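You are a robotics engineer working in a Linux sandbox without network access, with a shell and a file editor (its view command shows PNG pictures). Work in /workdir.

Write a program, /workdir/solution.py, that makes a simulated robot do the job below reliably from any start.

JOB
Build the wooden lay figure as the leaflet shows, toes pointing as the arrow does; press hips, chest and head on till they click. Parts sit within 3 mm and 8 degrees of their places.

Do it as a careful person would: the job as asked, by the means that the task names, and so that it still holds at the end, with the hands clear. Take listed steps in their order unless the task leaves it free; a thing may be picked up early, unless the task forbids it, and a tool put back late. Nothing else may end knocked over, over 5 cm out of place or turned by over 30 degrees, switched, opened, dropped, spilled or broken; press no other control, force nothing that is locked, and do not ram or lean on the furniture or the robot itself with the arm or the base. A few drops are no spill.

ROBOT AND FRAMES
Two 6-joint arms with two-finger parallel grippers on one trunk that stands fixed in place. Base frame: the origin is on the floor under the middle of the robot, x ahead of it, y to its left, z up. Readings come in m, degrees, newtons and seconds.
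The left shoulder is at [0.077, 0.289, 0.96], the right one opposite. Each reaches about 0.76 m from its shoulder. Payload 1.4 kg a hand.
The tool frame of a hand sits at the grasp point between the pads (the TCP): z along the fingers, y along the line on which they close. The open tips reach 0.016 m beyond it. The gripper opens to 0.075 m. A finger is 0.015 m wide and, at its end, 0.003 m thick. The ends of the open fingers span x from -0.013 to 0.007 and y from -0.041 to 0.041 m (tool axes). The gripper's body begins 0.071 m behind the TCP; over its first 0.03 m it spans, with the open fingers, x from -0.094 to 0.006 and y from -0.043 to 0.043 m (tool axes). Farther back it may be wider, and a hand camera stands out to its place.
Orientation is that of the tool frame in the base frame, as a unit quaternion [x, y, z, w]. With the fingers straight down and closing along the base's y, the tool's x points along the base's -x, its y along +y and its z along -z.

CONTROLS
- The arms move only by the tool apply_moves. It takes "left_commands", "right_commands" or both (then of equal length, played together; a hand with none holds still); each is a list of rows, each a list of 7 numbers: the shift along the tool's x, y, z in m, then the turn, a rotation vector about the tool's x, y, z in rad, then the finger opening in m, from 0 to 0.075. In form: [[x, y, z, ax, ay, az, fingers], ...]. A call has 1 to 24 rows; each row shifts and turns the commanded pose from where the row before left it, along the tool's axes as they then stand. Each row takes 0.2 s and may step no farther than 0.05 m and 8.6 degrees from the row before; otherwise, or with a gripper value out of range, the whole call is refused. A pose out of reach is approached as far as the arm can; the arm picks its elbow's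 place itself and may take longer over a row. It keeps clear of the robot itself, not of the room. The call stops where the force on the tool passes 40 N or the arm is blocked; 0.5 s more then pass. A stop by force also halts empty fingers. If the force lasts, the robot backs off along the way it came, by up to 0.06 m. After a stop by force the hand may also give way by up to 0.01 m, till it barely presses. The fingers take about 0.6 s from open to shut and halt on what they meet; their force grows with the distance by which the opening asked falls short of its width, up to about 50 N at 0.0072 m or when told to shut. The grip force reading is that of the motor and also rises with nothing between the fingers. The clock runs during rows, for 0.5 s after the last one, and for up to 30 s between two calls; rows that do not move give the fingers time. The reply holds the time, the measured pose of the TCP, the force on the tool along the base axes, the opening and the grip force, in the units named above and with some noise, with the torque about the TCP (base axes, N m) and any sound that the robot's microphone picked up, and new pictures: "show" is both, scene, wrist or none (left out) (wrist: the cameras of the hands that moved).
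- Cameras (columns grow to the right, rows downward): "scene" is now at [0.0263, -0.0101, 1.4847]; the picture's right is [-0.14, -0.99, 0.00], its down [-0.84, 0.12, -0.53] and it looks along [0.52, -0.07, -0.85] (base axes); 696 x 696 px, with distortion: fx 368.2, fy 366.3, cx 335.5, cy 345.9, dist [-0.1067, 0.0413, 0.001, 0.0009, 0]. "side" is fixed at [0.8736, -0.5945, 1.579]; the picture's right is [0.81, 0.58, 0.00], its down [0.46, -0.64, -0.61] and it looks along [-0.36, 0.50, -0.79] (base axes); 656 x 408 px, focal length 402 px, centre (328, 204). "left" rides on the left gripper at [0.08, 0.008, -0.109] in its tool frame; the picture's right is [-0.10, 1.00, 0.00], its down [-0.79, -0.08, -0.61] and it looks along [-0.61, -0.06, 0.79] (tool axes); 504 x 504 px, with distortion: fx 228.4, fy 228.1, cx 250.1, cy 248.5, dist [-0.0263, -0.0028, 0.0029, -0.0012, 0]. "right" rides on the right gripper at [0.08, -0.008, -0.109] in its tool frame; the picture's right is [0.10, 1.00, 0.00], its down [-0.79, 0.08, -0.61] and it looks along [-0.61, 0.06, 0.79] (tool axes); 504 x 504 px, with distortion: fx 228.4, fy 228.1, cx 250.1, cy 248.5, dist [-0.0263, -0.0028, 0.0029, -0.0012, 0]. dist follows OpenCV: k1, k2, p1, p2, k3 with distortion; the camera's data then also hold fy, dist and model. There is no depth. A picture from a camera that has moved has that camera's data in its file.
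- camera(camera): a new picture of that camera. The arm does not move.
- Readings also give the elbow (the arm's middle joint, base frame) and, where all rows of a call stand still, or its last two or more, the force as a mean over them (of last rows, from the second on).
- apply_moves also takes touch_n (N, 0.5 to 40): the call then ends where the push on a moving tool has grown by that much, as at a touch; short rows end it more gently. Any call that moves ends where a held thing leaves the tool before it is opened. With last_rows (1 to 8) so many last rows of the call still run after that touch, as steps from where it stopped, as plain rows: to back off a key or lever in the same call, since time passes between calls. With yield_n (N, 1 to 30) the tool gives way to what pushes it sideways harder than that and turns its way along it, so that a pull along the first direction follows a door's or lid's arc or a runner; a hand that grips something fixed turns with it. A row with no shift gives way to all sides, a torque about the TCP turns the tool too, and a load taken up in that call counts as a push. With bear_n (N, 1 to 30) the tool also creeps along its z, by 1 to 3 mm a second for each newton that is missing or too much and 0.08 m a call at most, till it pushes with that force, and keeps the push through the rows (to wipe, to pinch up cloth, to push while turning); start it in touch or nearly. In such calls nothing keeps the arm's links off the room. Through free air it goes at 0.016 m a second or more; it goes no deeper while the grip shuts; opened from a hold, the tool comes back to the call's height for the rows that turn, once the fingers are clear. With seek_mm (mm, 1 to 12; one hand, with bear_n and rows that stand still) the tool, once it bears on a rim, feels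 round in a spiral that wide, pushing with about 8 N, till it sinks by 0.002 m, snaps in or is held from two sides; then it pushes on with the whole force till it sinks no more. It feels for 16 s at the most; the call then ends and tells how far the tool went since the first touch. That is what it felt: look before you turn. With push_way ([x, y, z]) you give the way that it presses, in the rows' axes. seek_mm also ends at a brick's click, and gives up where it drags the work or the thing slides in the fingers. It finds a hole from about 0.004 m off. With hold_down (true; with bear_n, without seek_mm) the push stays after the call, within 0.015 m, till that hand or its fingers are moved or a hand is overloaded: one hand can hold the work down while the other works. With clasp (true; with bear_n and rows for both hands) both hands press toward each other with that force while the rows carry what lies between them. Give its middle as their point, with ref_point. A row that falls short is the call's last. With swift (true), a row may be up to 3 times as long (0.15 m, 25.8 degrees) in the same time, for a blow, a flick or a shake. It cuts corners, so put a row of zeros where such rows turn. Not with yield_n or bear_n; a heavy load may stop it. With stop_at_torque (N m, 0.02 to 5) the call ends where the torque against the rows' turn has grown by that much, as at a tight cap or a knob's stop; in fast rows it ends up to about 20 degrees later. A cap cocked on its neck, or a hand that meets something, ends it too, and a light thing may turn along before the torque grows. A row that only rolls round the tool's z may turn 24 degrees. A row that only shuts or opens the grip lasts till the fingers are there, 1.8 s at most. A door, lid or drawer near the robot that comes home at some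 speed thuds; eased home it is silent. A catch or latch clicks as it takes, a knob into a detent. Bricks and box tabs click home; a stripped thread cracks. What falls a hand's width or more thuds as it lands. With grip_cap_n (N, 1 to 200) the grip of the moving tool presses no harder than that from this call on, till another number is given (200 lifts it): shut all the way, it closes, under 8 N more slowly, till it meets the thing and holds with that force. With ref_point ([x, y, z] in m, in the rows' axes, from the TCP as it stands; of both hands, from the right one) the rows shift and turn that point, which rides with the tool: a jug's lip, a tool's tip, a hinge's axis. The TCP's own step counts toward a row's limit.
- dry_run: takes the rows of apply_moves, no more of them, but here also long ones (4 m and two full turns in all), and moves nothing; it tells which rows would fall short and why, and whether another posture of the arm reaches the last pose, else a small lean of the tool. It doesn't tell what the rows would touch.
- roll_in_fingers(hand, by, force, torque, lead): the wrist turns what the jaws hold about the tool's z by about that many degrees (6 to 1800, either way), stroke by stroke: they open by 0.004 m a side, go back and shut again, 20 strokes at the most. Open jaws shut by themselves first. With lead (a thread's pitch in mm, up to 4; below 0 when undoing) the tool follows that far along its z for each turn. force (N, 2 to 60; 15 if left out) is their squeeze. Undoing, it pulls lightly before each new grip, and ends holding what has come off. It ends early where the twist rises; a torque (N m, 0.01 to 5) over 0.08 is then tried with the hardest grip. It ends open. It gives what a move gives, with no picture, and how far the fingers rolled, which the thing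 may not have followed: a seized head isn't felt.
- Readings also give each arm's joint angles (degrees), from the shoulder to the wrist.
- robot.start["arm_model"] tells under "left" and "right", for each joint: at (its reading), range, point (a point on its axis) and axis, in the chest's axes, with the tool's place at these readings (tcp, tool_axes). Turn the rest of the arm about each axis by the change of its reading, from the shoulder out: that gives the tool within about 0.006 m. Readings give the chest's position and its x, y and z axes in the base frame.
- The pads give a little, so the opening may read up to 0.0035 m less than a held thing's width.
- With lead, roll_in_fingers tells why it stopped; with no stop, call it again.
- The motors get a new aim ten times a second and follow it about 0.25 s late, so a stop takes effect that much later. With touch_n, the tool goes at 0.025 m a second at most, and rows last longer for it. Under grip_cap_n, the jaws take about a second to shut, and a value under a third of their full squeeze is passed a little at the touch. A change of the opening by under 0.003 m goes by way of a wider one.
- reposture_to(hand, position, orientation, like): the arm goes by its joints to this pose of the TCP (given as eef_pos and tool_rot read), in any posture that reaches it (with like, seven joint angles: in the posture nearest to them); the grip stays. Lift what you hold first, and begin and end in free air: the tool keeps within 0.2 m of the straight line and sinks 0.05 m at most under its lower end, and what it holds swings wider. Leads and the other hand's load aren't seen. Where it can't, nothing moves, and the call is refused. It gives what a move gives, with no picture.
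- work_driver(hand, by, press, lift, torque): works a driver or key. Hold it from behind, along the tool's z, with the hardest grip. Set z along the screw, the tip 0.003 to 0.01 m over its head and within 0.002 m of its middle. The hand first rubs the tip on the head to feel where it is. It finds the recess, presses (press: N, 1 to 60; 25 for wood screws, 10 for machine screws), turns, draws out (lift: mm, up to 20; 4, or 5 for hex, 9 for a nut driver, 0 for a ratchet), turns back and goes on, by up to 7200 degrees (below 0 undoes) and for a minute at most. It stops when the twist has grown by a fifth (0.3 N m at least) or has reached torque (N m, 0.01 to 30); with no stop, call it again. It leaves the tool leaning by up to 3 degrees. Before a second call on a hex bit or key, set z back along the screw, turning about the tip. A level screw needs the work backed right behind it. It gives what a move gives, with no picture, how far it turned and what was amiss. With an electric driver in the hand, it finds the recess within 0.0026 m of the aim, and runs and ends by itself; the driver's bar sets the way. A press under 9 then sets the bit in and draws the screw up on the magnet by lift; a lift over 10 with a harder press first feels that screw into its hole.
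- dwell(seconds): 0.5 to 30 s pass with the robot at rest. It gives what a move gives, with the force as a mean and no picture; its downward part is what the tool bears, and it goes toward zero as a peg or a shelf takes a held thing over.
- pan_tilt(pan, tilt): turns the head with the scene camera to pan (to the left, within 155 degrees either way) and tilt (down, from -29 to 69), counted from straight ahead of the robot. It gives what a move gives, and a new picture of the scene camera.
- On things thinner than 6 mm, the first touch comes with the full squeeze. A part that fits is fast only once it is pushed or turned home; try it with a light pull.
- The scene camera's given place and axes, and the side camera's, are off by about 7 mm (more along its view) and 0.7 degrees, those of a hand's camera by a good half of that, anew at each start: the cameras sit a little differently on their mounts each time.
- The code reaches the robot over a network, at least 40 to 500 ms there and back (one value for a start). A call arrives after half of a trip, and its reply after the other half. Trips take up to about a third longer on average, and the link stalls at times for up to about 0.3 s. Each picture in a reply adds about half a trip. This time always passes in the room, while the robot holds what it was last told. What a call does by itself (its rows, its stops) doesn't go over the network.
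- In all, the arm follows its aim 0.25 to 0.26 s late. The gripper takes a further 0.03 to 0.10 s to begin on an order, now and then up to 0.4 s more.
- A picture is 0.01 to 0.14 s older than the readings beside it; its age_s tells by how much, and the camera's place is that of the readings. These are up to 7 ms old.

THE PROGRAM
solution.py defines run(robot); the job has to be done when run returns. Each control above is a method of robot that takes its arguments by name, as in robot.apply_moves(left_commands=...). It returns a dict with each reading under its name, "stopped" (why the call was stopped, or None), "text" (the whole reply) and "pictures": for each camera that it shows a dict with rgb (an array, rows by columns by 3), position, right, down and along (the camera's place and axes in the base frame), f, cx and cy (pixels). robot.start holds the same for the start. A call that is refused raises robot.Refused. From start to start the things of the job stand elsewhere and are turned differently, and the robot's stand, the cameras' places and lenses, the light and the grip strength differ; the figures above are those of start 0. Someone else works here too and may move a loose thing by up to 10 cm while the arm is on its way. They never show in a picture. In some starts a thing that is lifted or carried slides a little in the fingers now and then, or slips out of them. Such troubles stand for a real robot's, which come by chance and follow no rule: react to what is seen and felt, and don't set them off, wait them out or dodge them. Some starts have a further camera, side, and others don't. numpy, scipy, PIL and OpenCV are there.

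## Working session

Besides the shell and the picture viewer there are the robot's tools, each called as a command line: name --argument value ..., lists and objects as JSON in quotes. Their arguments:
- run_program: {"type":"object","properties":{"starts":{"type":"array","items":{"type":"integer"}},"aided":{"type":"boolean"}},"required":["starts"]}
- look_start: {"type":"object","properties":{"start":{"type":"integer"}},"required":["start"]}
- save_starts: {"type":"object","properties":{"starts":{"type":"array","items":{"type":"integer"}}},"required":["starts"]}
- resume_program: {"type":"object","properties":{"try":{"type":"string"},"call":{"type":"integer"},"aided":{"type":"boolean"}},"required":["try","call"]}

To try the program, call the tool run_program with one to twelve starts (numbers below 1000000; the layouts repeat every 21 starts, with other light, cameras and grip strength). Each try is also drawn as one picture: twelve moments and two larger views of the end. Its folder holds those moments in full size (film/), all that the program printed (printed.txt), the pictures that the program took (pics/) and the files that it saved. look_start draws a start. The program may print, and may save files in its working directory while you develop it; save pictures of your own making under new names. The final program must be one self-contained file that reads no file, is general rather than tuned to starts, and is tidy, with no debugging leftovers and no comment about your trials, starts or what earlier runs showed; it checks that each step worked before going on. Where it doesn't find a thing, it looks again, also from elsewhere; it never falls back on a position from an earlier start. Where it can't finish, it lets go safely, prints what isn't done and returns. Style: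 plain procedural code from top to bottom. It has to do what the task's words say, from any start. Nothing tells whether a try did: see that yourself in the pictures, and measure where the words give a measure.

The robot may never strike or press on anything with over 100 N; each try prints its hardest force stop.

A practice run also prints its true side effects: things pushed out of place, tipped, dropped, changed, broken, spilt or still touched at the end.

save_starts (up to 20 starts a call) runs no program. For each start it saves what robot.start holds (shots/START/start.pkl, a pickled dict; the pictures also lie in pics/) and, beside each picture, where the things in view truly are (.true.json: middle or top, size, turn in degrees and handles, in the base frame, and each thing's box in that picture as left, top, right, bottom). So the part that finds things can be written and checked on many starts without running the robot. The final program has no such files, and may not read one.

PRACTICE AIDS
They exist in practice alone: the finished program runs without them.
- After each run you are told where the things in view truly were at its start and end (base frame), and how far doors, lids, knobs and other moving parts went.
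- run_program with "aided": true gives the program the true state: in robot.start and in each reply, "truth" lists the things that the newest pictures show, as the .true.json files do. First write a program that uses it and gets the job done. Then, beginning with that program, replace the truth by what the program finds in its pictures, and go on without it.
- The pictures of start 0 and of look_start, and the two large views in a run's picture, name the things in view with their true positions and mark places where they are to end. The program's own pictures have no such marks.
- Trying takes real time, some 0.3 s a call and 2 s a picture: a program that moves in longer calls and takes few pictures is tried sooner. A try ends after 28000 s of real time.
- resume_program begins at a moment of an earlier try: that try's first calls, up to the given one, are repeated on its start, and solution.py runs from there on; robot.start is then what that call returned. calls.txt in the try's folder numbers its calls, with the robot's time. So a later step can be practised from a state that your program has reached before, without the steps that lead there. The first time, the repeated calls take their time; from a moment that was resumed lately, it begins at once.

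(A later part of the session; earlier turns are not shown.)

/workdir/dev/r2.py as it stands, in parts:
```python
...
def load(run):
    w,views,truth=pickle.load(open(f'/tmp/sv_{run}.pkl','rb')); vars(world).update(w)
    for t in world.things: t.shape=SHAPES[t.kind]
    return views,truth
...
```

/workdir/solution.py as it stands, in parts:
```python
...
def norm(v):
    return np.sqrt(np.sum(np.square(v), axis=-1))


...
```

run_program --starts '[114,115,116,117,118,119,120,121,122,123,124,125]' --aided false

```text
start 114: the program ran to its end; ended at 1861 s after 790 calls; force stops 0; side effects: none; picture: runs/042_start114/film.png
truly, at the start (base frame, m): figure stand middle [0.499, 0.048, 0.82], turned -172.0 degrees; waist ball middle [0.325, -0.368, 0.746], turned -108.0 degrees; wooden foot middle [0.348, -0.017, 0.745], turned 179.0 degrees; wooden shin middle [0.56, 0.195, 0.763], turned 52.0 degrees; knee ball middle [0.378, 0.195, 0.746], turned 43.0 degrees; wooden thigh middle [0.543, 0.335, 0.766], turned -105.0 degrees; wooden upper arm middle [0.365, 0.081, 0.76], turned -66.0 degrees; wooden forearm middle [0.446, -0.328, 0.756], turned -170.0 degrees; wooden hand middle [0.469, -0.448, 0.745], turned -160.0 degrees; wooden foot middle [0.333, 0.314, 0.745], turned -51.0 degrees; wooden shin middle [0.507, 0.147, 0.763], turned -111.0 degrees; knee ball middle [0.551, 0.412, 0.746], turned -5.0 degrees; wooden thigh middle [0.595, 0.296, 0.766], turned 106.0 degrees; wooden upper arm middle [0.537, -0.168, 0.76], turned 27.0 degrees; wooden forearm middle [0.355, -0.122, 0.756], turned -144.0 degrees; wooden hand middle [0.633, -0.092, 0.753], turned 81.0 degrees
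truly, at the end (base frame, m): figure stand middle [0.414, 0.006, 0.82], turned 93.0 degrees; waist ball middle [0.414, 0.006, 0.926], turned 8.0 degrees; wooden foot middle [0.424, -0.011, 0.765], turned 95.0 degrees; wooden shin middle [0.415, -0.012, 0.796], turned 85.0 degrees; knee ball middle [0.416, -0.012, 0.828], turned 25.0 degrees; wooden thigh middle [0.414, 0.024, 0.862], turned -151.0 degrees; wooden upper arm middle [0.412, 0.053, 1.002], turned -2.0 degrees; wooden forearm middle [0.418, -0.059, 1.036], turned -141.0 degrees; wooden hand middle [0.418, -0.074, 1.064], turned -81.0 degrees; wooden foot middle [0.422, 0.024, 0.765], turned 90.0 degrees; wooden shin middle [0.414, 0.024, 0.796], turned -145.0 degrees; knee ball middle [0.414, 0.024, 0.828], turned -95.0 degrees; wooden thigh middle [0.415, -0.012, 0.862], turned 24.0 degrees; wooden upper arm middle [0.417, -0.041, 1.002], turned 63.0 degrees; wooden forearm middle [0.411, 0.071, 1.036], turned -85.0 degrees; wooden hand middle [0.41, 0.086, 1.064], turned -81.0 degrees
Setback: the foot is held too awkwardly
Setback: the knee jams on its rod
Setback: the hand slipped out of the fingers
The figure is built.

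start 115: the program ran to its end; ended at 2316 s after 903 calls; force stops 0; side effects: none; picture: runs/042_start115/film.png
truly, at the start (base frame, m): figure stand middle [0.419, -0.057, 0.82], turned -133.0 degrees; waist ball middle [0.408, -0.51, 0.74], turned 68.0 degrees; wooden foot middle [0.579, -0.049, 0.745], turned -50.0 degrees; wooden shin middle [0.611, -0.114, 0.763], turned -31.0 degrees; knee ball middle [0.497, 0.119, 0.746], turned 149.0 degrees; wooden thigh middle [0.439, 0.199, 0.766], turned -127.0 degrees; wooden upper arm middle [0.502, 0.068, 0.76], turned -170.0 degrees; wooden forearm middle [0.497, -0.344, 0.756], turned -162.0 degrees; wooden hand middle [0.63, -0.212, 0.753], turned -144.0 degrees; wooden foot middle [0.555, 0.027, 0.745], turned -163.0 degrees; wooden shin middle [0.618, 0.212, 0.763], turned -95.0 degrees; knee ball middle [0.506, 0.325, 0.746], turned 180.0 degrees; wooden thigh middle [0.542, 0.194, 0.766], turned 162.0 degrees; wooden upper arm middle [0.627, -0.176, 0.76], turned 119.0 degrees; wooden forearm middle [0.381, -0.46, 0.756], turned -3.0 degrees; wooden hand middle [0.476, -0.507, 0.745], turned -153.0 degrees
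truly, at the end (base frame, m): figure stand middle [0.412, -0.004, 0.82], turned -90.0 degrees; waist ball middle [0.412, -0.004, 0.926], turned 154.0 degrees; wooden foot middle [0.403, -0.022, 0.765], turned -89.0 degrees; wooden shin middle [0.412, -0.022, 0.796], turned -2.0 degrees; knee ball middle [0.412, -0.022, 0.828], turned 171.0 degrees; wooden thigh middle [0.412, -0.022, 0.862], turned -146.0 degrees; wooden upper arm middle [0.414, 0.043, 1.002], turned -134.0 degrees; wooden forearm middle [0.41, -0.069, 1.036], turned -141.0 degrees; wooden hand middle [0.408, -0.085, 1.064], turned -86.0 degrees; wooden foot middle [0.403, 0.014, 0.765], turned -89.0 degrees; wooden shin middle [0.413, 0.013, 0.796], turned -99.0 degrees; knee ball middle [0.412, 0.014, 0.828], turned 105.0 degrees; wooden thigh middle [0.412, 0.014, 0.862], turned 130.0 degrees; wooden upper arm middle [0.41, -0.051, 1.002], turned 106.0 degrees; wooden forearm middle [0.415, 0.061, 1.036], turned 94.0 degrees; wooden hand middle [0.416, 0.076, 1.064], turned -89.0 degrees
Setback: the fingers do not get to the knee
Setback: the waist is held too awkwardly
Setback: the fingers do not get to the waist
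The figure is built.

start 116: the program ran to its end; ended at 2115 s after 912 calls; force stops 0; side effects: none; picture: runs/042_start116/film.png
truly, at the start (base frame, m): figure stand middle [0.575, -0.12, 0.82], turned -180.0 degrees; waist ball middle [0.607, -0.582, 0.737], turned -65.0 degrees; wooden foot middle [0.381, 0.269, 0.745], turned 55.0 degrees; wooden shin middle [0.4, -0.178, 0.763], turned 178.0 degrees; knee ball middle [0.446, -0.073, 0.746], turned -123.0 degrees; wooden thigh middle [0.563, 0.18, 0.766], turned 20.0 degrees; wooden upper arm middle [0.593, -0.335, 0.76], turned 143.0 degrees; wooden forearm middle [0.444, -0.158, 0.756], turned 4.0 degrees; wooden hand middle [0.458, -0.363, 0.753], turned 96.0 degrees; wooden foot middle [0.674, -0.215, 0.745], turned -10.0 degrees; wooden shin middle [0.453, -0.119, 0.763], turned 152.0 degrees; knee ball middle [0.625, 0.124, 0.746], turned -36.0 degrees; wooden thigh middle [0.404, 0.084, 0.766], turned -72.0 degrees; wooden upper arm middle [0.615, -0.494, 0.76], turned -15.0 degrees; wooden forearm middle [0.366, -0.514, 0.756], turned -3.0 degrees; wooden hand middle [0.368, -0.378, 0.753], turned -104.0 degrees
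truly, at the end (base frame, m): figure stand middle [0.419, -0.006, 0.82], turned -81.0 degrees; waist ball middle [0.419, -0.006, 0.926], turned 6.0 degrees; wooden foot middle [0.407, 0.01, 0.765], turned -81.0 degrees; wooden shin middle [0.416, 0.012, 0.796], turned -132.0 degrees; knee ball middle [0.422, -0.024, 0.828], turned -119.0 degrees; wooden thigh middle [0.416, 0.012, 0.862], turned -4.0 degrees; wooden upper arm middle [0.411, 0.04, 1.002], turned -159.0 degrees; wooden forearm middle [0.408, 0.058, 1.036], turned 10.0 degrees; wooden hand middle [0.432, -0.086, 1.064], turned 101.0 degrees; wooden foot middle [0.412, -0.026, 0.765], turned -79.0 degrees; wooden shin middle [0.422, -0.024, 0.796], turned 151.0 degrees; knee ball middle [0.416, 0.012, 0.828], turned -75.0 degrees; wooden thigh middle [0.422, -0.024, 0.862], turned -31.0 degrees; wooden upper arm middle [0.426, -0.053, 1.002], turned 14.0 degrees; wooden forearm middle [0.429, -0.071, 1.035], turned 46.0 degrees; wooden hand middle [0.405, 0.073, 1.064], turned -81.0 degrees
Setback: the fingers do not get to the foot
Setback: the knee jams on its rod
Setback: the chest slipped out of the fingers
Setback: the head is not where it should be
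The figure is built.

start 117: the program ran to its end; ended at 1901 s after 818 calls; force stops 0; side effects: none; picture: runs/042_start117/film.png
truly, at the start (base frame, m): figure stand middle [0.407, 0.089, 0.82], turned 41.0 degrees; waist ball middle [0.542, -0.007, 0.746], turned -73.0 degrees; wooden foot middle [0.515, 0.369, 0.745], turned -157.0 degrees; wooden shin middle [0.43, 0.459, 0.763], turned 109.0 degrees; knee ball middle [0.529, 0.156, 0.746], turned 20.0 degrees; wooden thigh middle [0.497, 0.245, 0.766], turned -83.0 degrees; wooden upper arm middle [0.547, 0.069, 0.76], turned 103.0 degrees; wooden forearm middle [0.399, -0.371, 0.736], turned -2.0 degrees; wooden hand middle [0.679, -0.171, 0.753], turned 49.0 degrees; wooden foot middle [0.41, 0.369, 0.745], turned 29.0 degrees; wooden shin middle [0.33, 0.463, 0.763], turned -179.0 degrees; knee ball middle [0.372, 0.297, 0.746], turned -7.0 degrees; wooden thigh middle [0.46, 0.359, 0.766], turned 144.0 degrees; wooden upper arm middle [0.415, -0.243, 0.76], turned 75.0 degrees; wooden forearm middle [0.435, -0.377, 0.747], turned 164.0 degrees; wooden hand middle [0.521, -0.299, 0.753], turned -55.0 degrees
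truly, at the end (base frame, m): figure stand middle [0.401, 0.008, 0.82], turned 92.0 degrees; waist ball middle [0.401, 0.007, 0.926], turned -69.0 degrees; wooden foot middle [0.41, 0.026, 0.765], turned 92.0 degrees; wooden shin middle [0.401, 0.025, 0.796], turned 39.0 degrees; knee ball middle [0.401, 0.026, 0.828], turned -26.0 degrees; wooden thigh middle [0.402, -0.01, 0.862], turned -139.0 degrees; wooden upper arm middle [0.4, 0.055, 1.002], turned 144.0 degrees; wooden forearm middle [0.399, 0.073, 1.036], turned -139.0 degrees; wooden hand middle [0.399, 0.088, 1.064], turned 92.0 degrees; wooden foot middle [0.411, -0.009, 0.765], turned 93.0 degrees; wooden shin middle [0.402, -0.01, 0.796], turned -130.0 degrees; knee ball middle [0.402, -0.01, 0.828], turned -36.0 degrees; wooden thigh middle [0.4, 0.025, 0.862], turned 85.0 degrees; wooden upper arm middle [0.402, -0.039, 1.002], turned 91.0 degrees; wooden forearm middle [0.403, -0.057, 1.036], turned -174.0 degrees; wooden hand middle [0.404, -0.072, 1.064], turned 89.0 degrees
Setback: the fingers did not shut on the forearm
The figure is built.

start 118: the program ran to its end; ended at 1749 s after 787 calls; force stops 0; side effects: none; picture: runs/042_start118/film.png
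truly, at the start (base frame, m): figure stand middle [0.424, -0.026, 0.82], turned -85.0 degrees; waist ball middle [0.449, -0.315, 0.746], turned -1.0 degrees; wooden foot middle [0.408, 0.294, 0.745], turned -54.0 degrees; wooden shin middle [0.546, 0.263, 0.763], turned 7.0 degrees; knee ball middle [0.513, 0.382, 0.746], turned -61.0 degrees; wooden thigh middle [0.559, 0.335, 0.766], turned -136.0 degrees; wooden upper arm middle [0.427, 0.152, 0.76], turned 140.0 degrees; wooden forearm middle [0.646, -0.417, 0.756], turned -78.0 degrees; wooden hand middle [0.539, -0.2, 0.753], turned 19.0 degrees; wooden foot middle [0.476, 0.155, 0.745], turned 138.0 degrees; wooden shin middle [0.556, 0.18, 0.763], turned -73.0 degrees; knee ball middle [0.658, 0.186, 0.746], turned 55.0 degrees; wooden thigh middle [0.605, 0.256, 0.766], turned 24.0 degrees; wooden upper arm middle [0.588, -0.39, 0.76], turned 105.0 degrees; wooden forearm middle [0.428, -0.39, 0.756], turned -116.0 degrees; wooden hand middle [0.655, -0.386, 0.753], turned -25.0 degrees
truly, at the end (base frame, m): figure stand middle [0.433, 0.002, 0.82], turned -89.0 degrees; waist ball middle [0.432, 0.002, 0.926], turned 64.0 degrees; wooden foot middle [0.424, 0.019, 0.765], turned -87.0 degrees; wooden shin middle [0.433, -0.017, 0.796], turned 49.0 degrees; knee ball middle [0.432, 0.02, 0.828], turned -145.0 degrees; wooden thigh middle [0.433, -0.016, 0.862], turned 150.0 degrees; wooden upper arm middle [0.432, 0.049, 1.002], turned 148.0 degrees; wooden forearm middle [0.434, -0.063, 1.036], turned -86.0 degrees; wooden hand middle [0.434, -0.078, 1.064], turned 92.0 degrees; wooden foot middle [0.423, -0.016, 0.765], turned -91.0 degrees; wooden shin middle [0.432, 0.019, 0.796], turned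 -93.0 degrees; knee ball middle [0.433, -0.016, 0.828], turned 73.0 degrees; wooden thigh middle [0.432, 0.02, 0.862], turned -21.0 degrees; wooden upper arm middle [0.434, -0.045, 1.002], turned 148.0 degrees; wooden forearm middle [0.431, 0.067, 1.035], turned -41.0 degrees; wooden hand middle [0.431, 0.082, 1.064], turned -83.0 degrees
Setback: the knee jams on its rod
Setback: the upper arm jams on its rod
The figure is built.

start 119: the program ran to its end; ended at 1865 s after 798 calls; force stops 0; side effects: none; picture: runs/042_start119/film.png
truly, at the start (base frame, m): figure stand middle [0.509, -0.048, 0.82], turned 74.0 degrees; waist ball middle [0.574, -0.458, 0.741], turned 144.0 degrees; wooden foot middle [0.458, 0.065, 0.745], turned 124.0 degrees; wooden shin middle [0.525, 0.291, 0.763], turned 143.0 degrees; knee ball middle [0.309, -0.042, 0.746], turned -16.0 degrees; wooden thigh middle [0.595, 0.077, 0.766], turned -63.0 degrees; wooden upper arm middle [0.457, -0.459, 0.751], turned 8.0 degrees; wooden forearm middle [0.317, -0.175, 0.756], turned -63.0 degrees; wooden hand middle [0.594, -0.413, 0.753], turned 102.0 degrees; wooden foot middle [0.329, 0.138, 0.745], turned 46.0 degrees; wooden shin middle [0.357, 0.062, 0.763], turned 75.0 degrees; knee ball middle [0.553, 0.233, 0.746], turned 79.0 degrees; wooden thigh middle [0.556, 0.153, 0.766], turned -168.0 degrees; wooden upper arm middle [0.599, -0.154, 0.76], turned 53.0 degrees; wooden forearm middle [0.518, -0.379, 0.756], turned 104.0 degrees; wooden hand middle [0.54, -0.174, 0.753], turned -81.0 degrees
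truly, at the end (base frame, m): figure stand middle [0.418, -0.005, 0.82], turned 88.0 degrees; waist ball middle [0.418, -0.005, 0.926], turned -117.0 degrees; wooden foot middle [0.426, -0.024, 0.765], turned 85.0 degrees; wooden shin middle [0.419, 0.013, 0.796], turned 122.0 degrees; knee ball middle [0.418, -0.023, 0.828], turned 23.0 degrees; wooden thigh middle [0.417, -0.023, 0.862], turned -84.0 degrees; wooden upper arm middle [0.418, 0.042, 1.002], turned 63.0 degrees; wooden forearm middle [0.418, 0.06, 1.036], turned -15.0 degrees; wooden hand middle [0.418, -0.085, 1.064], turned -91.0 degrees; wooden foot middle [0.428, 0.012, 0.765], turned 86.0 degrees; wooden shin middle [0.417, -0.023, 0.796], turned 54.0 degrees; knee ball middle [0.418, 0.013, 0.828], turned -19.0 degrees; wooden thigh middle [0.419, 0.013, 0.862], turned 141.0 degrees; wooden upper arm middle [0.418, -0.052, 1.002], turned 35.0 degrees; wooden forearm middle [0.418, -0.07, 1.036], turned 134.0 degrees; wooden hand middle [0.417, 0.076, 1.064], turned -93.0 degrees
Setback: the foot jams on its rod
Setback: the waist is held too awkwardly
The figure is built.

start 120: the program ran to its end; ended at 2267 s after 905 calls; force stops 0; side effects: none; picture: runs/042_start120/film.png
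truly, at the start (base frame, m): figure stand middle [0.594, -0.015, 0.82], turned -91.0 degrees; waist ball middle [0.562, -0.406, 0.746], turned -110.0 degrees; wooden foot middle [0.595, 0.192, 0.745], turned 150.0 degrees; wooden shin middle [0.492, 0.404, 0.763], turned -52.0 degrees; knee ball middle [0.472, 0.036, 0.746], turned 164.0 degrees; wooden thigh middle [0.425, 0.185, 0.766], turned -155.0 degrees; wooden upper arm middle [0.694, -0.393, 0.76], turned -81.0 degrees; wooden forearm middle [0.584, -0.159, 0.756], turned 127.0 degrees; wooden hand middle [0.468, -0.403, 0.753], turned -117.0 degrees; wooden foot middle [0.437, 0.388, 0.745], turned -23.0 degrees; wooden shin middle [0.406, 0.028, 0.763], turned -180.0 degrees; knee ball middle [0.607, 0.073, 0.746], turned 26.0 degrees; wooden thigh middle [0.5, 0.191, 0.766], turned -98.0 degrees; wooden upper arm middle [0.399, -0.181, 0.76], turned -8.0 degrees; wooden forearm middle [0.623, -0.177, 0.756], turned 164.0 degrees; wooden hand middle [0.559, -0.098, 0.753], turned -4.0 degrees
truly, at the end (base frame, m): figure stand middle [0.458, -0.004, 0.82], turned -80.0 degrees; waist ball middle [0.458, -0.004, 0.926], turned -58.0 degrees; wooden foot middle [0.452, -0.024, 0.765], turned -81.0 degrees; wooden shin middle [0.461, -0.022, 0.796], turned -11.0 degrees; knee ball middle [0.455, 0.013, 0.828], turned -179.0 degrees; wooden thigh middle [0.461, -0.022, 0.862], turned -158.0 degrees; wooden upper arm middle [0.466, -0.051, 1.002], turned -74.0 degrees; wooden forearm middle [0.468, -0.069, 1.036], turned 115.0 degrees; wooden hand middle [0.445, 0.075, 1.064], turned -75.0 degrees; wooden foot middle [0.446, 0.011, 0.765], turned -78.0 degrees; wooden shin middle [0.454, 0.013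, 0.796], turned -148.0 degrees; knee ball middle [0.461, -0.022, 0.828], turned -60.0 degrees; wooden thigh middle [0.455, 0.014, 0.862], turned -118.0 degrees; wooden upper arm middle [0.451, 0.042, 1.002], turned 60.0 degrees; wooden forearm middle [0.448, 0.06, 1.036], turned -173.0 degrees; wooden hand middle [0.471, -0.084, 1.064], turned -83.0 degrees
Setback: the foot is not where it should be
Setback: the knee jams on its rod
Setback: the fingers do not get to the knee
The figure is built.

start 121: the program ran to its end; ended at 2046 s after 855 calls; force stops 0; side effects: none; picture: runs/042_start121/film.png
truly, at the start (base frame, m): figure stand middle [0.443, 0.004, 0.82], turned -34.0 degrees; waist ball middle [0.504, -0.155, 0.746], turned -30.0 degrees; wooden foot middle [0.198, 0.12, 0.745], turned 152.0 degrees; wooden shin middle [0.473, 0.2, 0.763], turned 28.0 degrees; knee ball middle [0.527, 0.125, 0.746], turned 30.0 degrees; wooden thigh middle [0.224, 0.074, 0.766], turned -70.0 degrees; wooden upper arm middle [0.622, -0.195, 0.76], turned -114.0 degrees; wooden forearm middle [0.545, -0.036, 0.756], turned 71.0 degrees; wooden hand middle [0.49, -0.196, 0.753], turned 163.0 degrees; wooden foot middle [0.378, 0.095, 0.745], turned 98.0 degrees; wooden shin middle [0.389, 0.21, 0.763], turned 44.0 degrees; knee ball middle [0.572, 0.14, 0.746], turned -157.0 degrees; wooden thigh middle [0.301, 0.025, 0.766], turned 126.0 degrees; wooden upper arm middle [0.77, -0.111, 0.76], turned -57.0 degrees; wooden forearm middle [0.631, -0.274, 0.756], turned -39.0 degrees; wooden hand middle [0.566, -0.156, 0.753], turned 101.0 degrees
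truly, at the end (base frame, m): figure stand middle [0.417, 0.006, 0.82], turned -93.0 degrees; waist ball middle [0.417, 0.006, 0.926], turned -26.0 degrees; wooden foot middle [0.409, 0.024, 0.765], turned -93.0 degrees; wooden shin middle [0.419, 0.024, 0.796], turned -26.0 degrees; knee ball middle [0.416, -0.012, 0.828], turned -17.0 degrees; wooden thigh middle [0.418, 0.024, 0.862], turned -41.0 degrees; wooden upper arm middle [0.414, -0.041, 1.002], turned -144.0 degrees; wooden forearm middle [0.545, -0.036, 0.756], turned 71.0 degrees; wooden hand middle [0.491, -0.196, 0.753], turned 163.0 degrees; wooden foot middle [0.407, -0.012, 0.765], turned -92.0 degrees; wooden shin middle [0.416, -0.012, 0.796], turned 17.0 degrees; knee ball middle [0.418, 0.024, 0.828], turned 158.0 degrees; wooden thigh middle [0.416, -0.012, 0.862], turned 100.0 degrees; wooden upper arm middle [0.756, -0.09, 0.746], turned 159.0 degrees; wooden forearm middle [0.631, -0.274, 0.756], turned -39.0 degrees; wooden hand middle [0.566, -0.156, 0.753], turned 101.0 degrees
Setback: the fingers do not get to the upper arm
Setback: the fingers did not shut on the upper arm
Setback: the fingers did not shut on the upper arm
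Setback: the fingers did not shut on the upper arm
Setback: no grip takes the upper arm to its place
Setback: no grip takes the upper arm to its place
Setback: no grip takes the upper arm to its place
Setback: no grip takes the upper arm to its place
Setback: no grip takes the upper arm to its place
Setback: no grip takes the upper arm to its place
Setback: no grip takes the upper arm to its place
Setback: no grip takes the upper arm to its place
Setback: no grip takes the upper arm to its place
Not done: upper arm: not on; forearm: not on; forearm: not on; hand: not on; hand: not on

start 122: the program ran to its end; ended at 1971 s after 868 calls; force stops 0; side effects: none; picture: runs/042_start122/film.png
truly, at the start (base frame, m): figure stand middle [0.513, -0.134, 0.82], turned 80.0 degrees; waist ball middle [0.426, -0.334, 0.746], turned -2.0 degrees; wooden foot middle [0.365, -0.114, 0.745], turned 58.0 degrees; wooden shin middle [0.626, -0.132, 0.763], turned -18.0 degrees; knee ball middle [0.371, 0.033, 0.746], turned -29.0 degrees; wooden thigh middle [0.566, 0.277, 0.766], turned 115.0 degrees; wooden upper arm middle [0.403, -0.045, 0.76], turned 90.0 degrees; wooden forearm middle [0.389, -0.529, 0.756], turned -127.0 degrees; wooden hand middle [0.434, -0.544, 0.753], turned 68.0 degrees; wooden foot middle [0.598, 0.03, 0.745], turned -25.0 degrees; wooden shin middle [0.645, -0.061, 0.763], turned -76.0 degrees; knee ball middle [0.404, 0.337, 0.737], turned 13.0 degrees; wooden thigh middle [0.58, 0.131, 0.766], turned -121.0 degrees; wooden upper arm middle [0.469, -0.571, 0.751], turned 54.0 degrees; wooden forearm middle [0.579, -0.375, 0.756], turned 112.0 degrees; wooden hand middle [0.436, -0.414, 0.753], turned -56.0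 degrees
truly, at the end (base frame, m): figure stand middle [0.405, -0.005, 0.82], turned 91.0 degrees; waist ball middle [0.405, -0.005, 0.926], turned 45.0 degrees; wooden foot middle [0.415, -0.022, 0.765], turned 91.0 degrees; wooden shin middle [0.405, -0.023, 0.796], turned 8.0 degrees; knee ball middle [0.405, -0.022, 0.828], turned -56.0 degrees; wooden thigh middle [0.405, 0.014, 0.862], turned 68.0 degrees; wooden upper arm middle [0.404, 0.043, 1.002], turned 84.0 degrees; wooden forearm middle [0.403, 0.061, 1.036], turned -33.0 degrees; wooden hand middle [0.408, -0.085, 1.064], turned -83.0 degrees; wooden foot middle [0.414, 0.013, 0.765], turned 92.0 degrees; wooden shin middle [0.405, 0.013, 0.796], turned -106.0 degrees; knee ball middle [0.405, 0.014, 0.828], turned -64.0 degrees; wooden thigh middle [0.406, -0.023, 0.862], turned 156.0 degrees; wooden upper arm middle [0.407, -0.052, 1.002], turned 101.0 degrees; wooden forearm middle [0.408, -0.07, 1.036], turned 121.0 degrees; wooden hand middle [0.403, 0.076, 1.064], turned -94.0 degrees
Setback: the fingers do not get to the knee
Setback: the thigh jams on its rod
The figure is built.

start 123: the program ran to its end; ended at 2098 s after 859 calls; force stops 1, the hardest at 40 N; side effects: none; picture: runs/042_start123/film.png
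truly, at the start (base frame, m): figure stand middle [0.55, 0.104, 0.82], turned 147.0 degrees; waist ball middle [0.48, -0.398, 0.746], turned -31.0 degrees; wooden foot middle [0.409, 0.108, 0.745], turned 179.0 degrees; wooden shin middle [0.351, -0.061, 0.763], turned -148.0 degrees; knee ball middle [0.476, 0.398, 0.746], turned 22.0 degrees; wooden thigh middle [0.533, 0.424, 0.766], turned 56.0 degrees; wooden upper arm middle [0.531, -0.284, 0.76], turned -147.0 degrees; wooden forearm middle [0.361, 0.008, 0.756], turned -104.0 degrees; wooden hand middle [0.64, -0.299, 0.753], turned -81.0 degrees; wooden foot middle [0.625, -0.098, 0.745], turned -45.0 degrees; wooden shin middle [0.413, 0.028, 0.763], turned 154.0 degrees; knee ball middle [0.416, 0.211, 0.746], turned -77.0 degrees; wooden thigh middle [0.393, 0.299, 0.766], turned 158.0 degrees; wooden upper arm middle [0.359, -0.153, 0.76], turned -101.0 degrees; wooden forearm middle [0.396, -0.219, 0.756], turned 72.0 degrees; wooden hand middle [0.512, -0.066, 0.753], turned 12.0 degrees
truly, at the end (base frame, m): figure stand middle [0.435, 0.001, 0.82], turned 91.0 degrees; waist ball middle [0.434, 0.001, 0.926], turned 126.0 degrees; wooden foot middle [0.443, -0.017, 0.765], turned 93.0 degrees; wooden shin middle [0.434, 0.019, 0.796], turned -149.0 degrees; knee ball middle [0.434, 0.019, 0.828], turned -66.0 degrees; wooden thigh middle [0.434, 0.019, 0.862], turned -4.0 degrees; wooden upper arm middle [0.435, -0.046, 1.002], turned -143.0 degrees; wooden forearm middle [0.433, 0.066, 1.036], turned -85.0 degrees; wooden hand middle [0.434, 0.082, 1.064], turned -91.0 degrees; wooden foot middle [0.443, 0.019, 0.765], turned 90.0 degrees; wooden shin middle [0.435, -0.017, 0.796], turned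 -160.0 degrees; knee ball middle [0.435, -0.017, 0.828], turned -105.0 degrees; wooden thigh middle [0.434, -0.017, 0.862], turned 84.0 degrees; wooden upper arm middle [0.434, 0.048, 1.002], turned -44.0 degrees; wooden forearm middle [0.436, -0.064, 1.036], turned 87.0 degrees; wooden hand middle [0.437, -0.079, 1.064], turned 93.0 degrees
Setback: the fingers do not get to the hips
Setback: stopped in row 10 (left hand): the force on the tool passed its limit at 40 N (the readings are from after the stop); the commanded pose is now the measured one
The figure is built.

start 124: the program ran to its end; ended at 2063 s after 841 calls; force stops 0; side effects: none; picture: runs/042_start124/film.png
truly, at the start (base frame, m): figure stand middle [0.581, -0.057, 0.82], turned 175.0 degrees; waist ball middle [0.735, -0.102, 0.746], turned 132.0 degrees; wooden foot middle [0.675, 0.13, 0.745], turned -175.0 degrees; wooden shin middle [0.406, -0.035, 0.763], turned -158.0 degrees; knee ball middle [0.439, 0.053, 0.746], turned -26.0 degrees; wooden thigh middle [0.488, 0.366, 0.766], turned -7.0 degrees; wooden upper arm middle [0.467, -0.381, 0.76], turned 131.0 degrees; wooden forearm middle [0.577, -0.397, 0.756], turned 110.0 degrees; wooden hand middle [0.496, -0.201, 0.753], turned -34.0 degrees; wooden foot middle [0.622, 0.132, 0.745], turned -127.0 degrees; wooden shin middle [0.514, 0.258, 0.763], turned 80.0 degrees; knee ball middle [0.676, 0.212, 0.746], turned -74.0 degrees; wooden thigh middle [0.44, 0.155, 0.766], turned 1.0 degrees; wooden upper arm middle [0.421, -0.139, 0.76], turned 122.0 degrees; wooden forearm middle [0.438, -0.203, 0.756], turned -77.0 degrees; wooden hand middle [0.553, -0.35, 0.753], turned 33.0 degrees
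truly, at the end (base frame, m): figure stand middle [0.455, -0.011, 0.82], turned -91.0 degrees; waist ball middle [0.455, -0.01, 0.926], turned 141.0 degrees; wooden foot middle [0.447, 0.008, 0.765], turned -95.0 degrees; wooden shin middle [0.456, -0.028, 0.796], turned -159.0 degrees; knee ball middle [0.455, -0.029, 0.828], turned 21.0 degrees; wooden thigh middle [0.456, 0.008, 0.862], turned -70.0 degrees; wooden upper arm middle [0.455, -0.058, 1.002], turned -161.0 degrees; wooden forearm middle [0.454, -0.076, 1.036], turned 132.0 degrees; wooden hand middle [0.458, 0.07, 1.064], turned -88.0 degrees; wooden foot middle [0.446, -0.028, 0.765], turned -92.0 degrees; wooden shin middle [0.456, 0.007, 0.796], turned 48.0 degrees; knee ball middle [0.456, 0.008, 0.828], turned -99.0 degrees; wooden thigh middle [0.455, -0.029, 0.862], turned -14.0 degrees; wooden upper arm middle [0.456, 0.036, 1.002], turned 132.0 degrees; wooden forearm middle [0.457, 0.055, 1.036], turned -41.0 degrees; wooden hand middle [0.454, -0.091, 1.064], turned 91.0 degrees
Setback: the fingers do not get to the knee
The figure is built.

start 125: the program ran to its end; ended at 1980 s after 846 calls; force stops 0; side effects: none; picture: runs/042_start125/film.png
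truly, at the start (base frame, m): figure stand middle [0.521, 0.04, 0.82], turned 165.0 degrees; waist ball middle [0.645, 0.049, 0.746], turned 10.0 degrees; wooden foot middle [0.574, 0.316, 0.745], turned -138.0 degrees; wooden shin middle [0.378, 0.351, 0.763], turned -84.0 degrees; knee ball middle [0.414, 0.002, 0.746], turned 87.0 degrees; wooden thigh middle [0.642, 0.308, 0.766], turned 65.0 degrees; wooden upper arm middle [0.502, -0.199, 0.76], turned -121.0 degrees; wooden forearm middle [0.379, -0.284, 0.756], turned -30.0 degrees; wooden hand middle [0.369, -0.082, 0.753], turned -51.0 degrees; wooden foot middle [0.588, 0.381, 0.745], turned 94.0 degrees; wooden shin middle [0.406, 0.442, 0.763], turned -85.0 degrees; knee ball middle [0.427, 0.41, 0.746], turned 41.0 degrees; wooden thigh middle [0.358, 0.306, 0.766], turned -10.0 degrees; wooden upper arm middle [0.438, -0.154, 0.76], turned -141.0 degrees; wooden forearm middle [0.377, 0.01, 0.756], turned 7.0 degrees; wooden hand middle [0.628, -0.01, 0.753], turned 72.0 degrees
truly, at the end (base frame, m): figure stand middle [0.425, 0.005, 0.82], turned 93.0 degrees; waist ball middle [0.425, 0.006, 0.926], turned -4.0 degrees; wooden foot middle [0.435, -0.012, 0.765], turned 96.0 degrees; wooden shin middle [0.426, -0.012, 0.796], turned -20.0 degrees; knee ball middle [0.426, -0.013, 0.828], turned 160.0 degrees; wooden thigh middle [0.424, 0.024, 0.862], turned 23.0 degrees; wooden upper arm middle [0.429, -0.042, 1.002], turned -137.0 degrees; wooden forearm middle [0.43, -0.06, 1.036], turned 38.0 degrees; wooden hand middle [0.42, 0.086, 1.064], turned -83.0 degrees; wooden foot middle [0.433, 0.024, 0.765], turned 93.0 degrees; wooden shin middle [0.424, 0.023, 0.796], turned -94.0 degrees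; knee ball middle [0.424, 0.024, 0.828], turned 40.0 degrees; wooden thigh middle [0.426, -0.013, 0.862], turned -33.0 degrees; wooden upper arm middle [0.422, 0.052, 1.002], turned -105.0 degrees; wooden forearm middle [0.421, 0.07, 1.036], turned 13.0 degrees; wooden hand middle [0.431, -0.075, 1.064], turned 96.0 degrees
Setback: the knee is not where it should be
Setback: the foot jams on its rod
Setback: the fingers do not get to the knee
Setback: the upper arm jams on its rod
The figure is built.
```

```bash
cd /workdir && cmp solution.py runs/042_start125/solution.py && echo same && python - <<'E'
import glob,os,json,numpy as np,cv2
import solution as S
key=lambda f:int(os.path.basename(f).split('_')[0])
stands={114:(.414,.006),115:(.412,-.004),116:(.419,-.006),117:(.401,.008),118:(.433,.002),119:(.418,-.005),120:(.458,-.004),122:(.405,-.005),123:(.435,.001),124:(.455,-.011),125:(.425,.005)}
tiles=[]
for s,(x,y) in stands.items():
    fs=sorted(glob.glob(f'runs/042_start{s}/pics/*t.json'),key=key)[-30:]
    best=None
    for i,f in enumerate(fs):
        j=json.load(open(f)); p=np.array([x,y,.995])-j['position']; d=np.linalg.norm(p)
        c=np.array([p@j['right'],p@j['down'],p@j['along']])
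        if c[2]<=0: continue
        u,v=j['cx']+j['f']*c[0]/c[2],j['cy']+j['f']*c[1]/c[2]
        if not(50<u<454 and 40<v<210): continue
        sc=abs(p[2])/d*2+abs(p[1])/d*.7+d*2-i*.01
        if best is None or sc<best[0]: best=(sc,f,u,v,d)
    im=cv2.imread(best[1][:-4]+'png'); r=int(228*.07/best[4]); im=cv2.copyMakeBorder(im,200,200,200,200,cv2.BORDER_CONSTANT)
    u,v=int(best[2])+200,int(best[3])+200
    t=np.ascontiguousarray(cv2.resize(im[v-r:v+r,u-r:u+r],(240,240),interpolation=cv2.INTER_CUBIC)[::-1,::-1])
    cv2.putText(t,f'{s} {key(best[1])}/{key(fs[-1])}',(3,14),0,.5,(0,0,255),1); tiles.append(t)
hits=[]
for f in sorted(glob.glob('runs/042_start121/pics/*right.json'),key=key):
    j=json.load(open(f)); p=np.array([.77,-.111,.76])-j['position']
    if np.linalg.norm(p)<.22 and key(f)>740: hits.append(f)
print([key(f) for f in hits])
for f in hits[:7]:
    t=cv2.resize(cv2.imread(f[:-4]+'png')[70:310,130:370][::-1,::-1],(240,240)); cv2.putText(t,f'121 {key(f)}',(3,14),0,.5,(0,0,255),1); tiles.append(t)
tiles+=[np.zeros((240,240,3),np.uint8)]*(18-len(tiles))
cv2.imwrite('view/heads42.png',np.vstack([np.hstack(tiles[i:i+6]) for i in (0,6,12)]))
E
```

```text
same
[770, 774, 786, 824, 826, 869, 912]
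```

View /workdir/view/heads42.png

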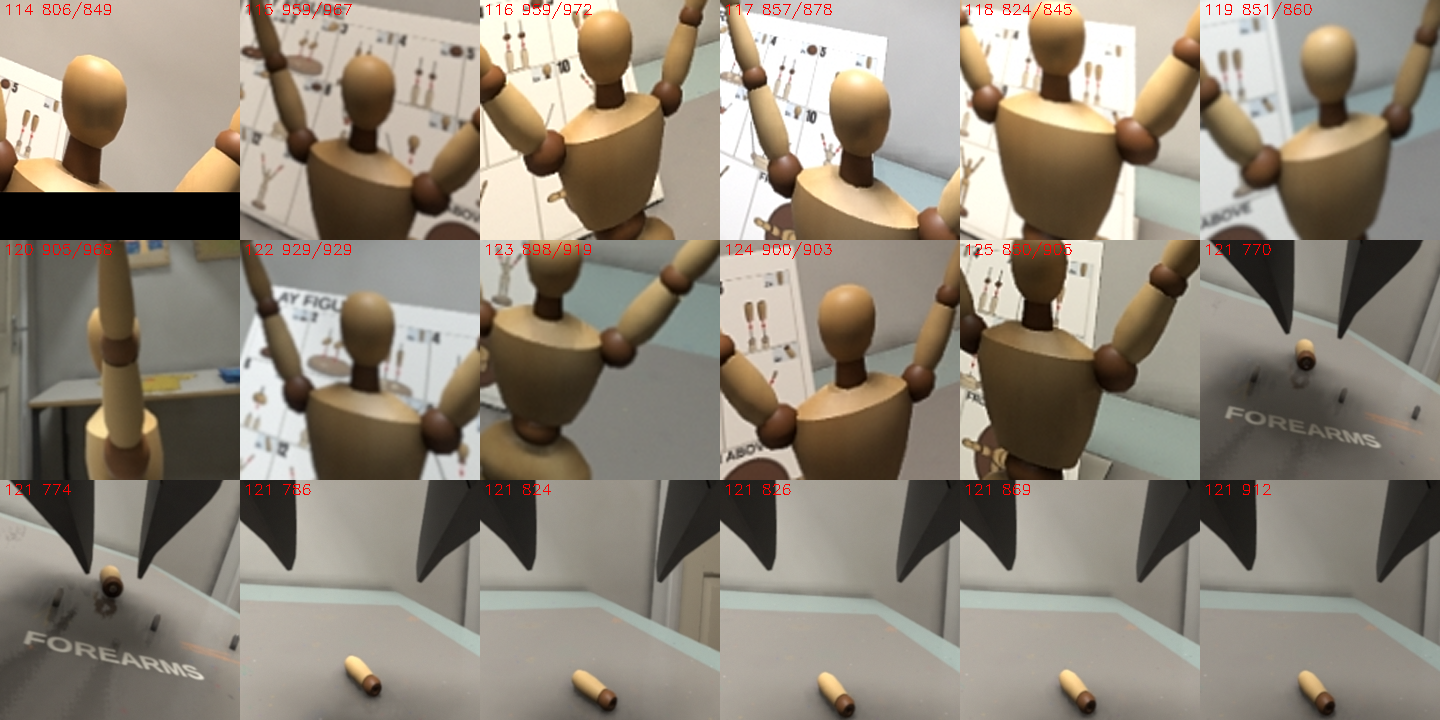

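```bash
cd /workdir && python - <<'E'
import glob,os,json,numpy as np,cv2
key=lambda f:int(os.path.basename(f).split('_')[0])
fs=sorted(glob.glob('runs/042_start120/pics/*t.json'),key=key)[-70:]
c_=[]
for f in fs:
    j=json.load(open(f)); p=np.array([.458,-.004,.995])-j['position']; d=np.linalg.norm(p)
    c=np.array([p@j['right'],p@j['down'],p@j['along']])
    u,v=j['cx']+j['f']*c[0]/c[2],j['cy']+j['f']*c[1]/c[2]
    if c[2]>0 and 20<u<484 and 15<v<220 and abs(p[1])/d<.85: c_.append((f,u,v,d))
tiles=[]
for f,u,v,d in c_[::-1][::max(1,len(c_)//4)][:4]:
    im=cv2.copyMakeBorder(cv2.imread(f[:-4]+'png'),200,200,200,200,cv2.BORDER_CONSTANT); r=int(228*.07/d); u,v=int(u)+200,int(v)+200
    t=np.ascontiguousarray(cv2.resize(im[v-r:v+r,u-r:u+r],(220,220),interpolation=cv2.INTER_CUBIC)[::-1,::-1]); cv2.putText(t,str(key(f)),(3,14),0,.5,(0,0,255),1); tiles.append(t)
cv2.imwrite('view/h120.png',np.hstack(tiles))
E
cmp solution.py /tmp/solution_v13.py && echo final-in-place
```

```text
final-in-place
```

View /workdir/view/h120.png

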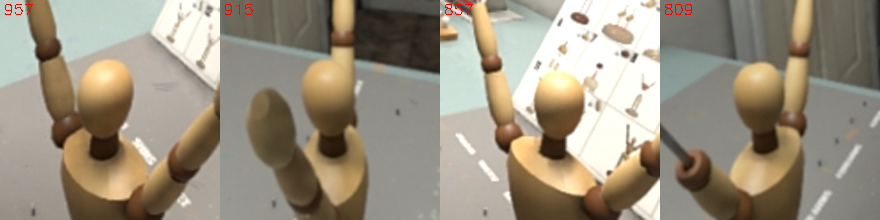

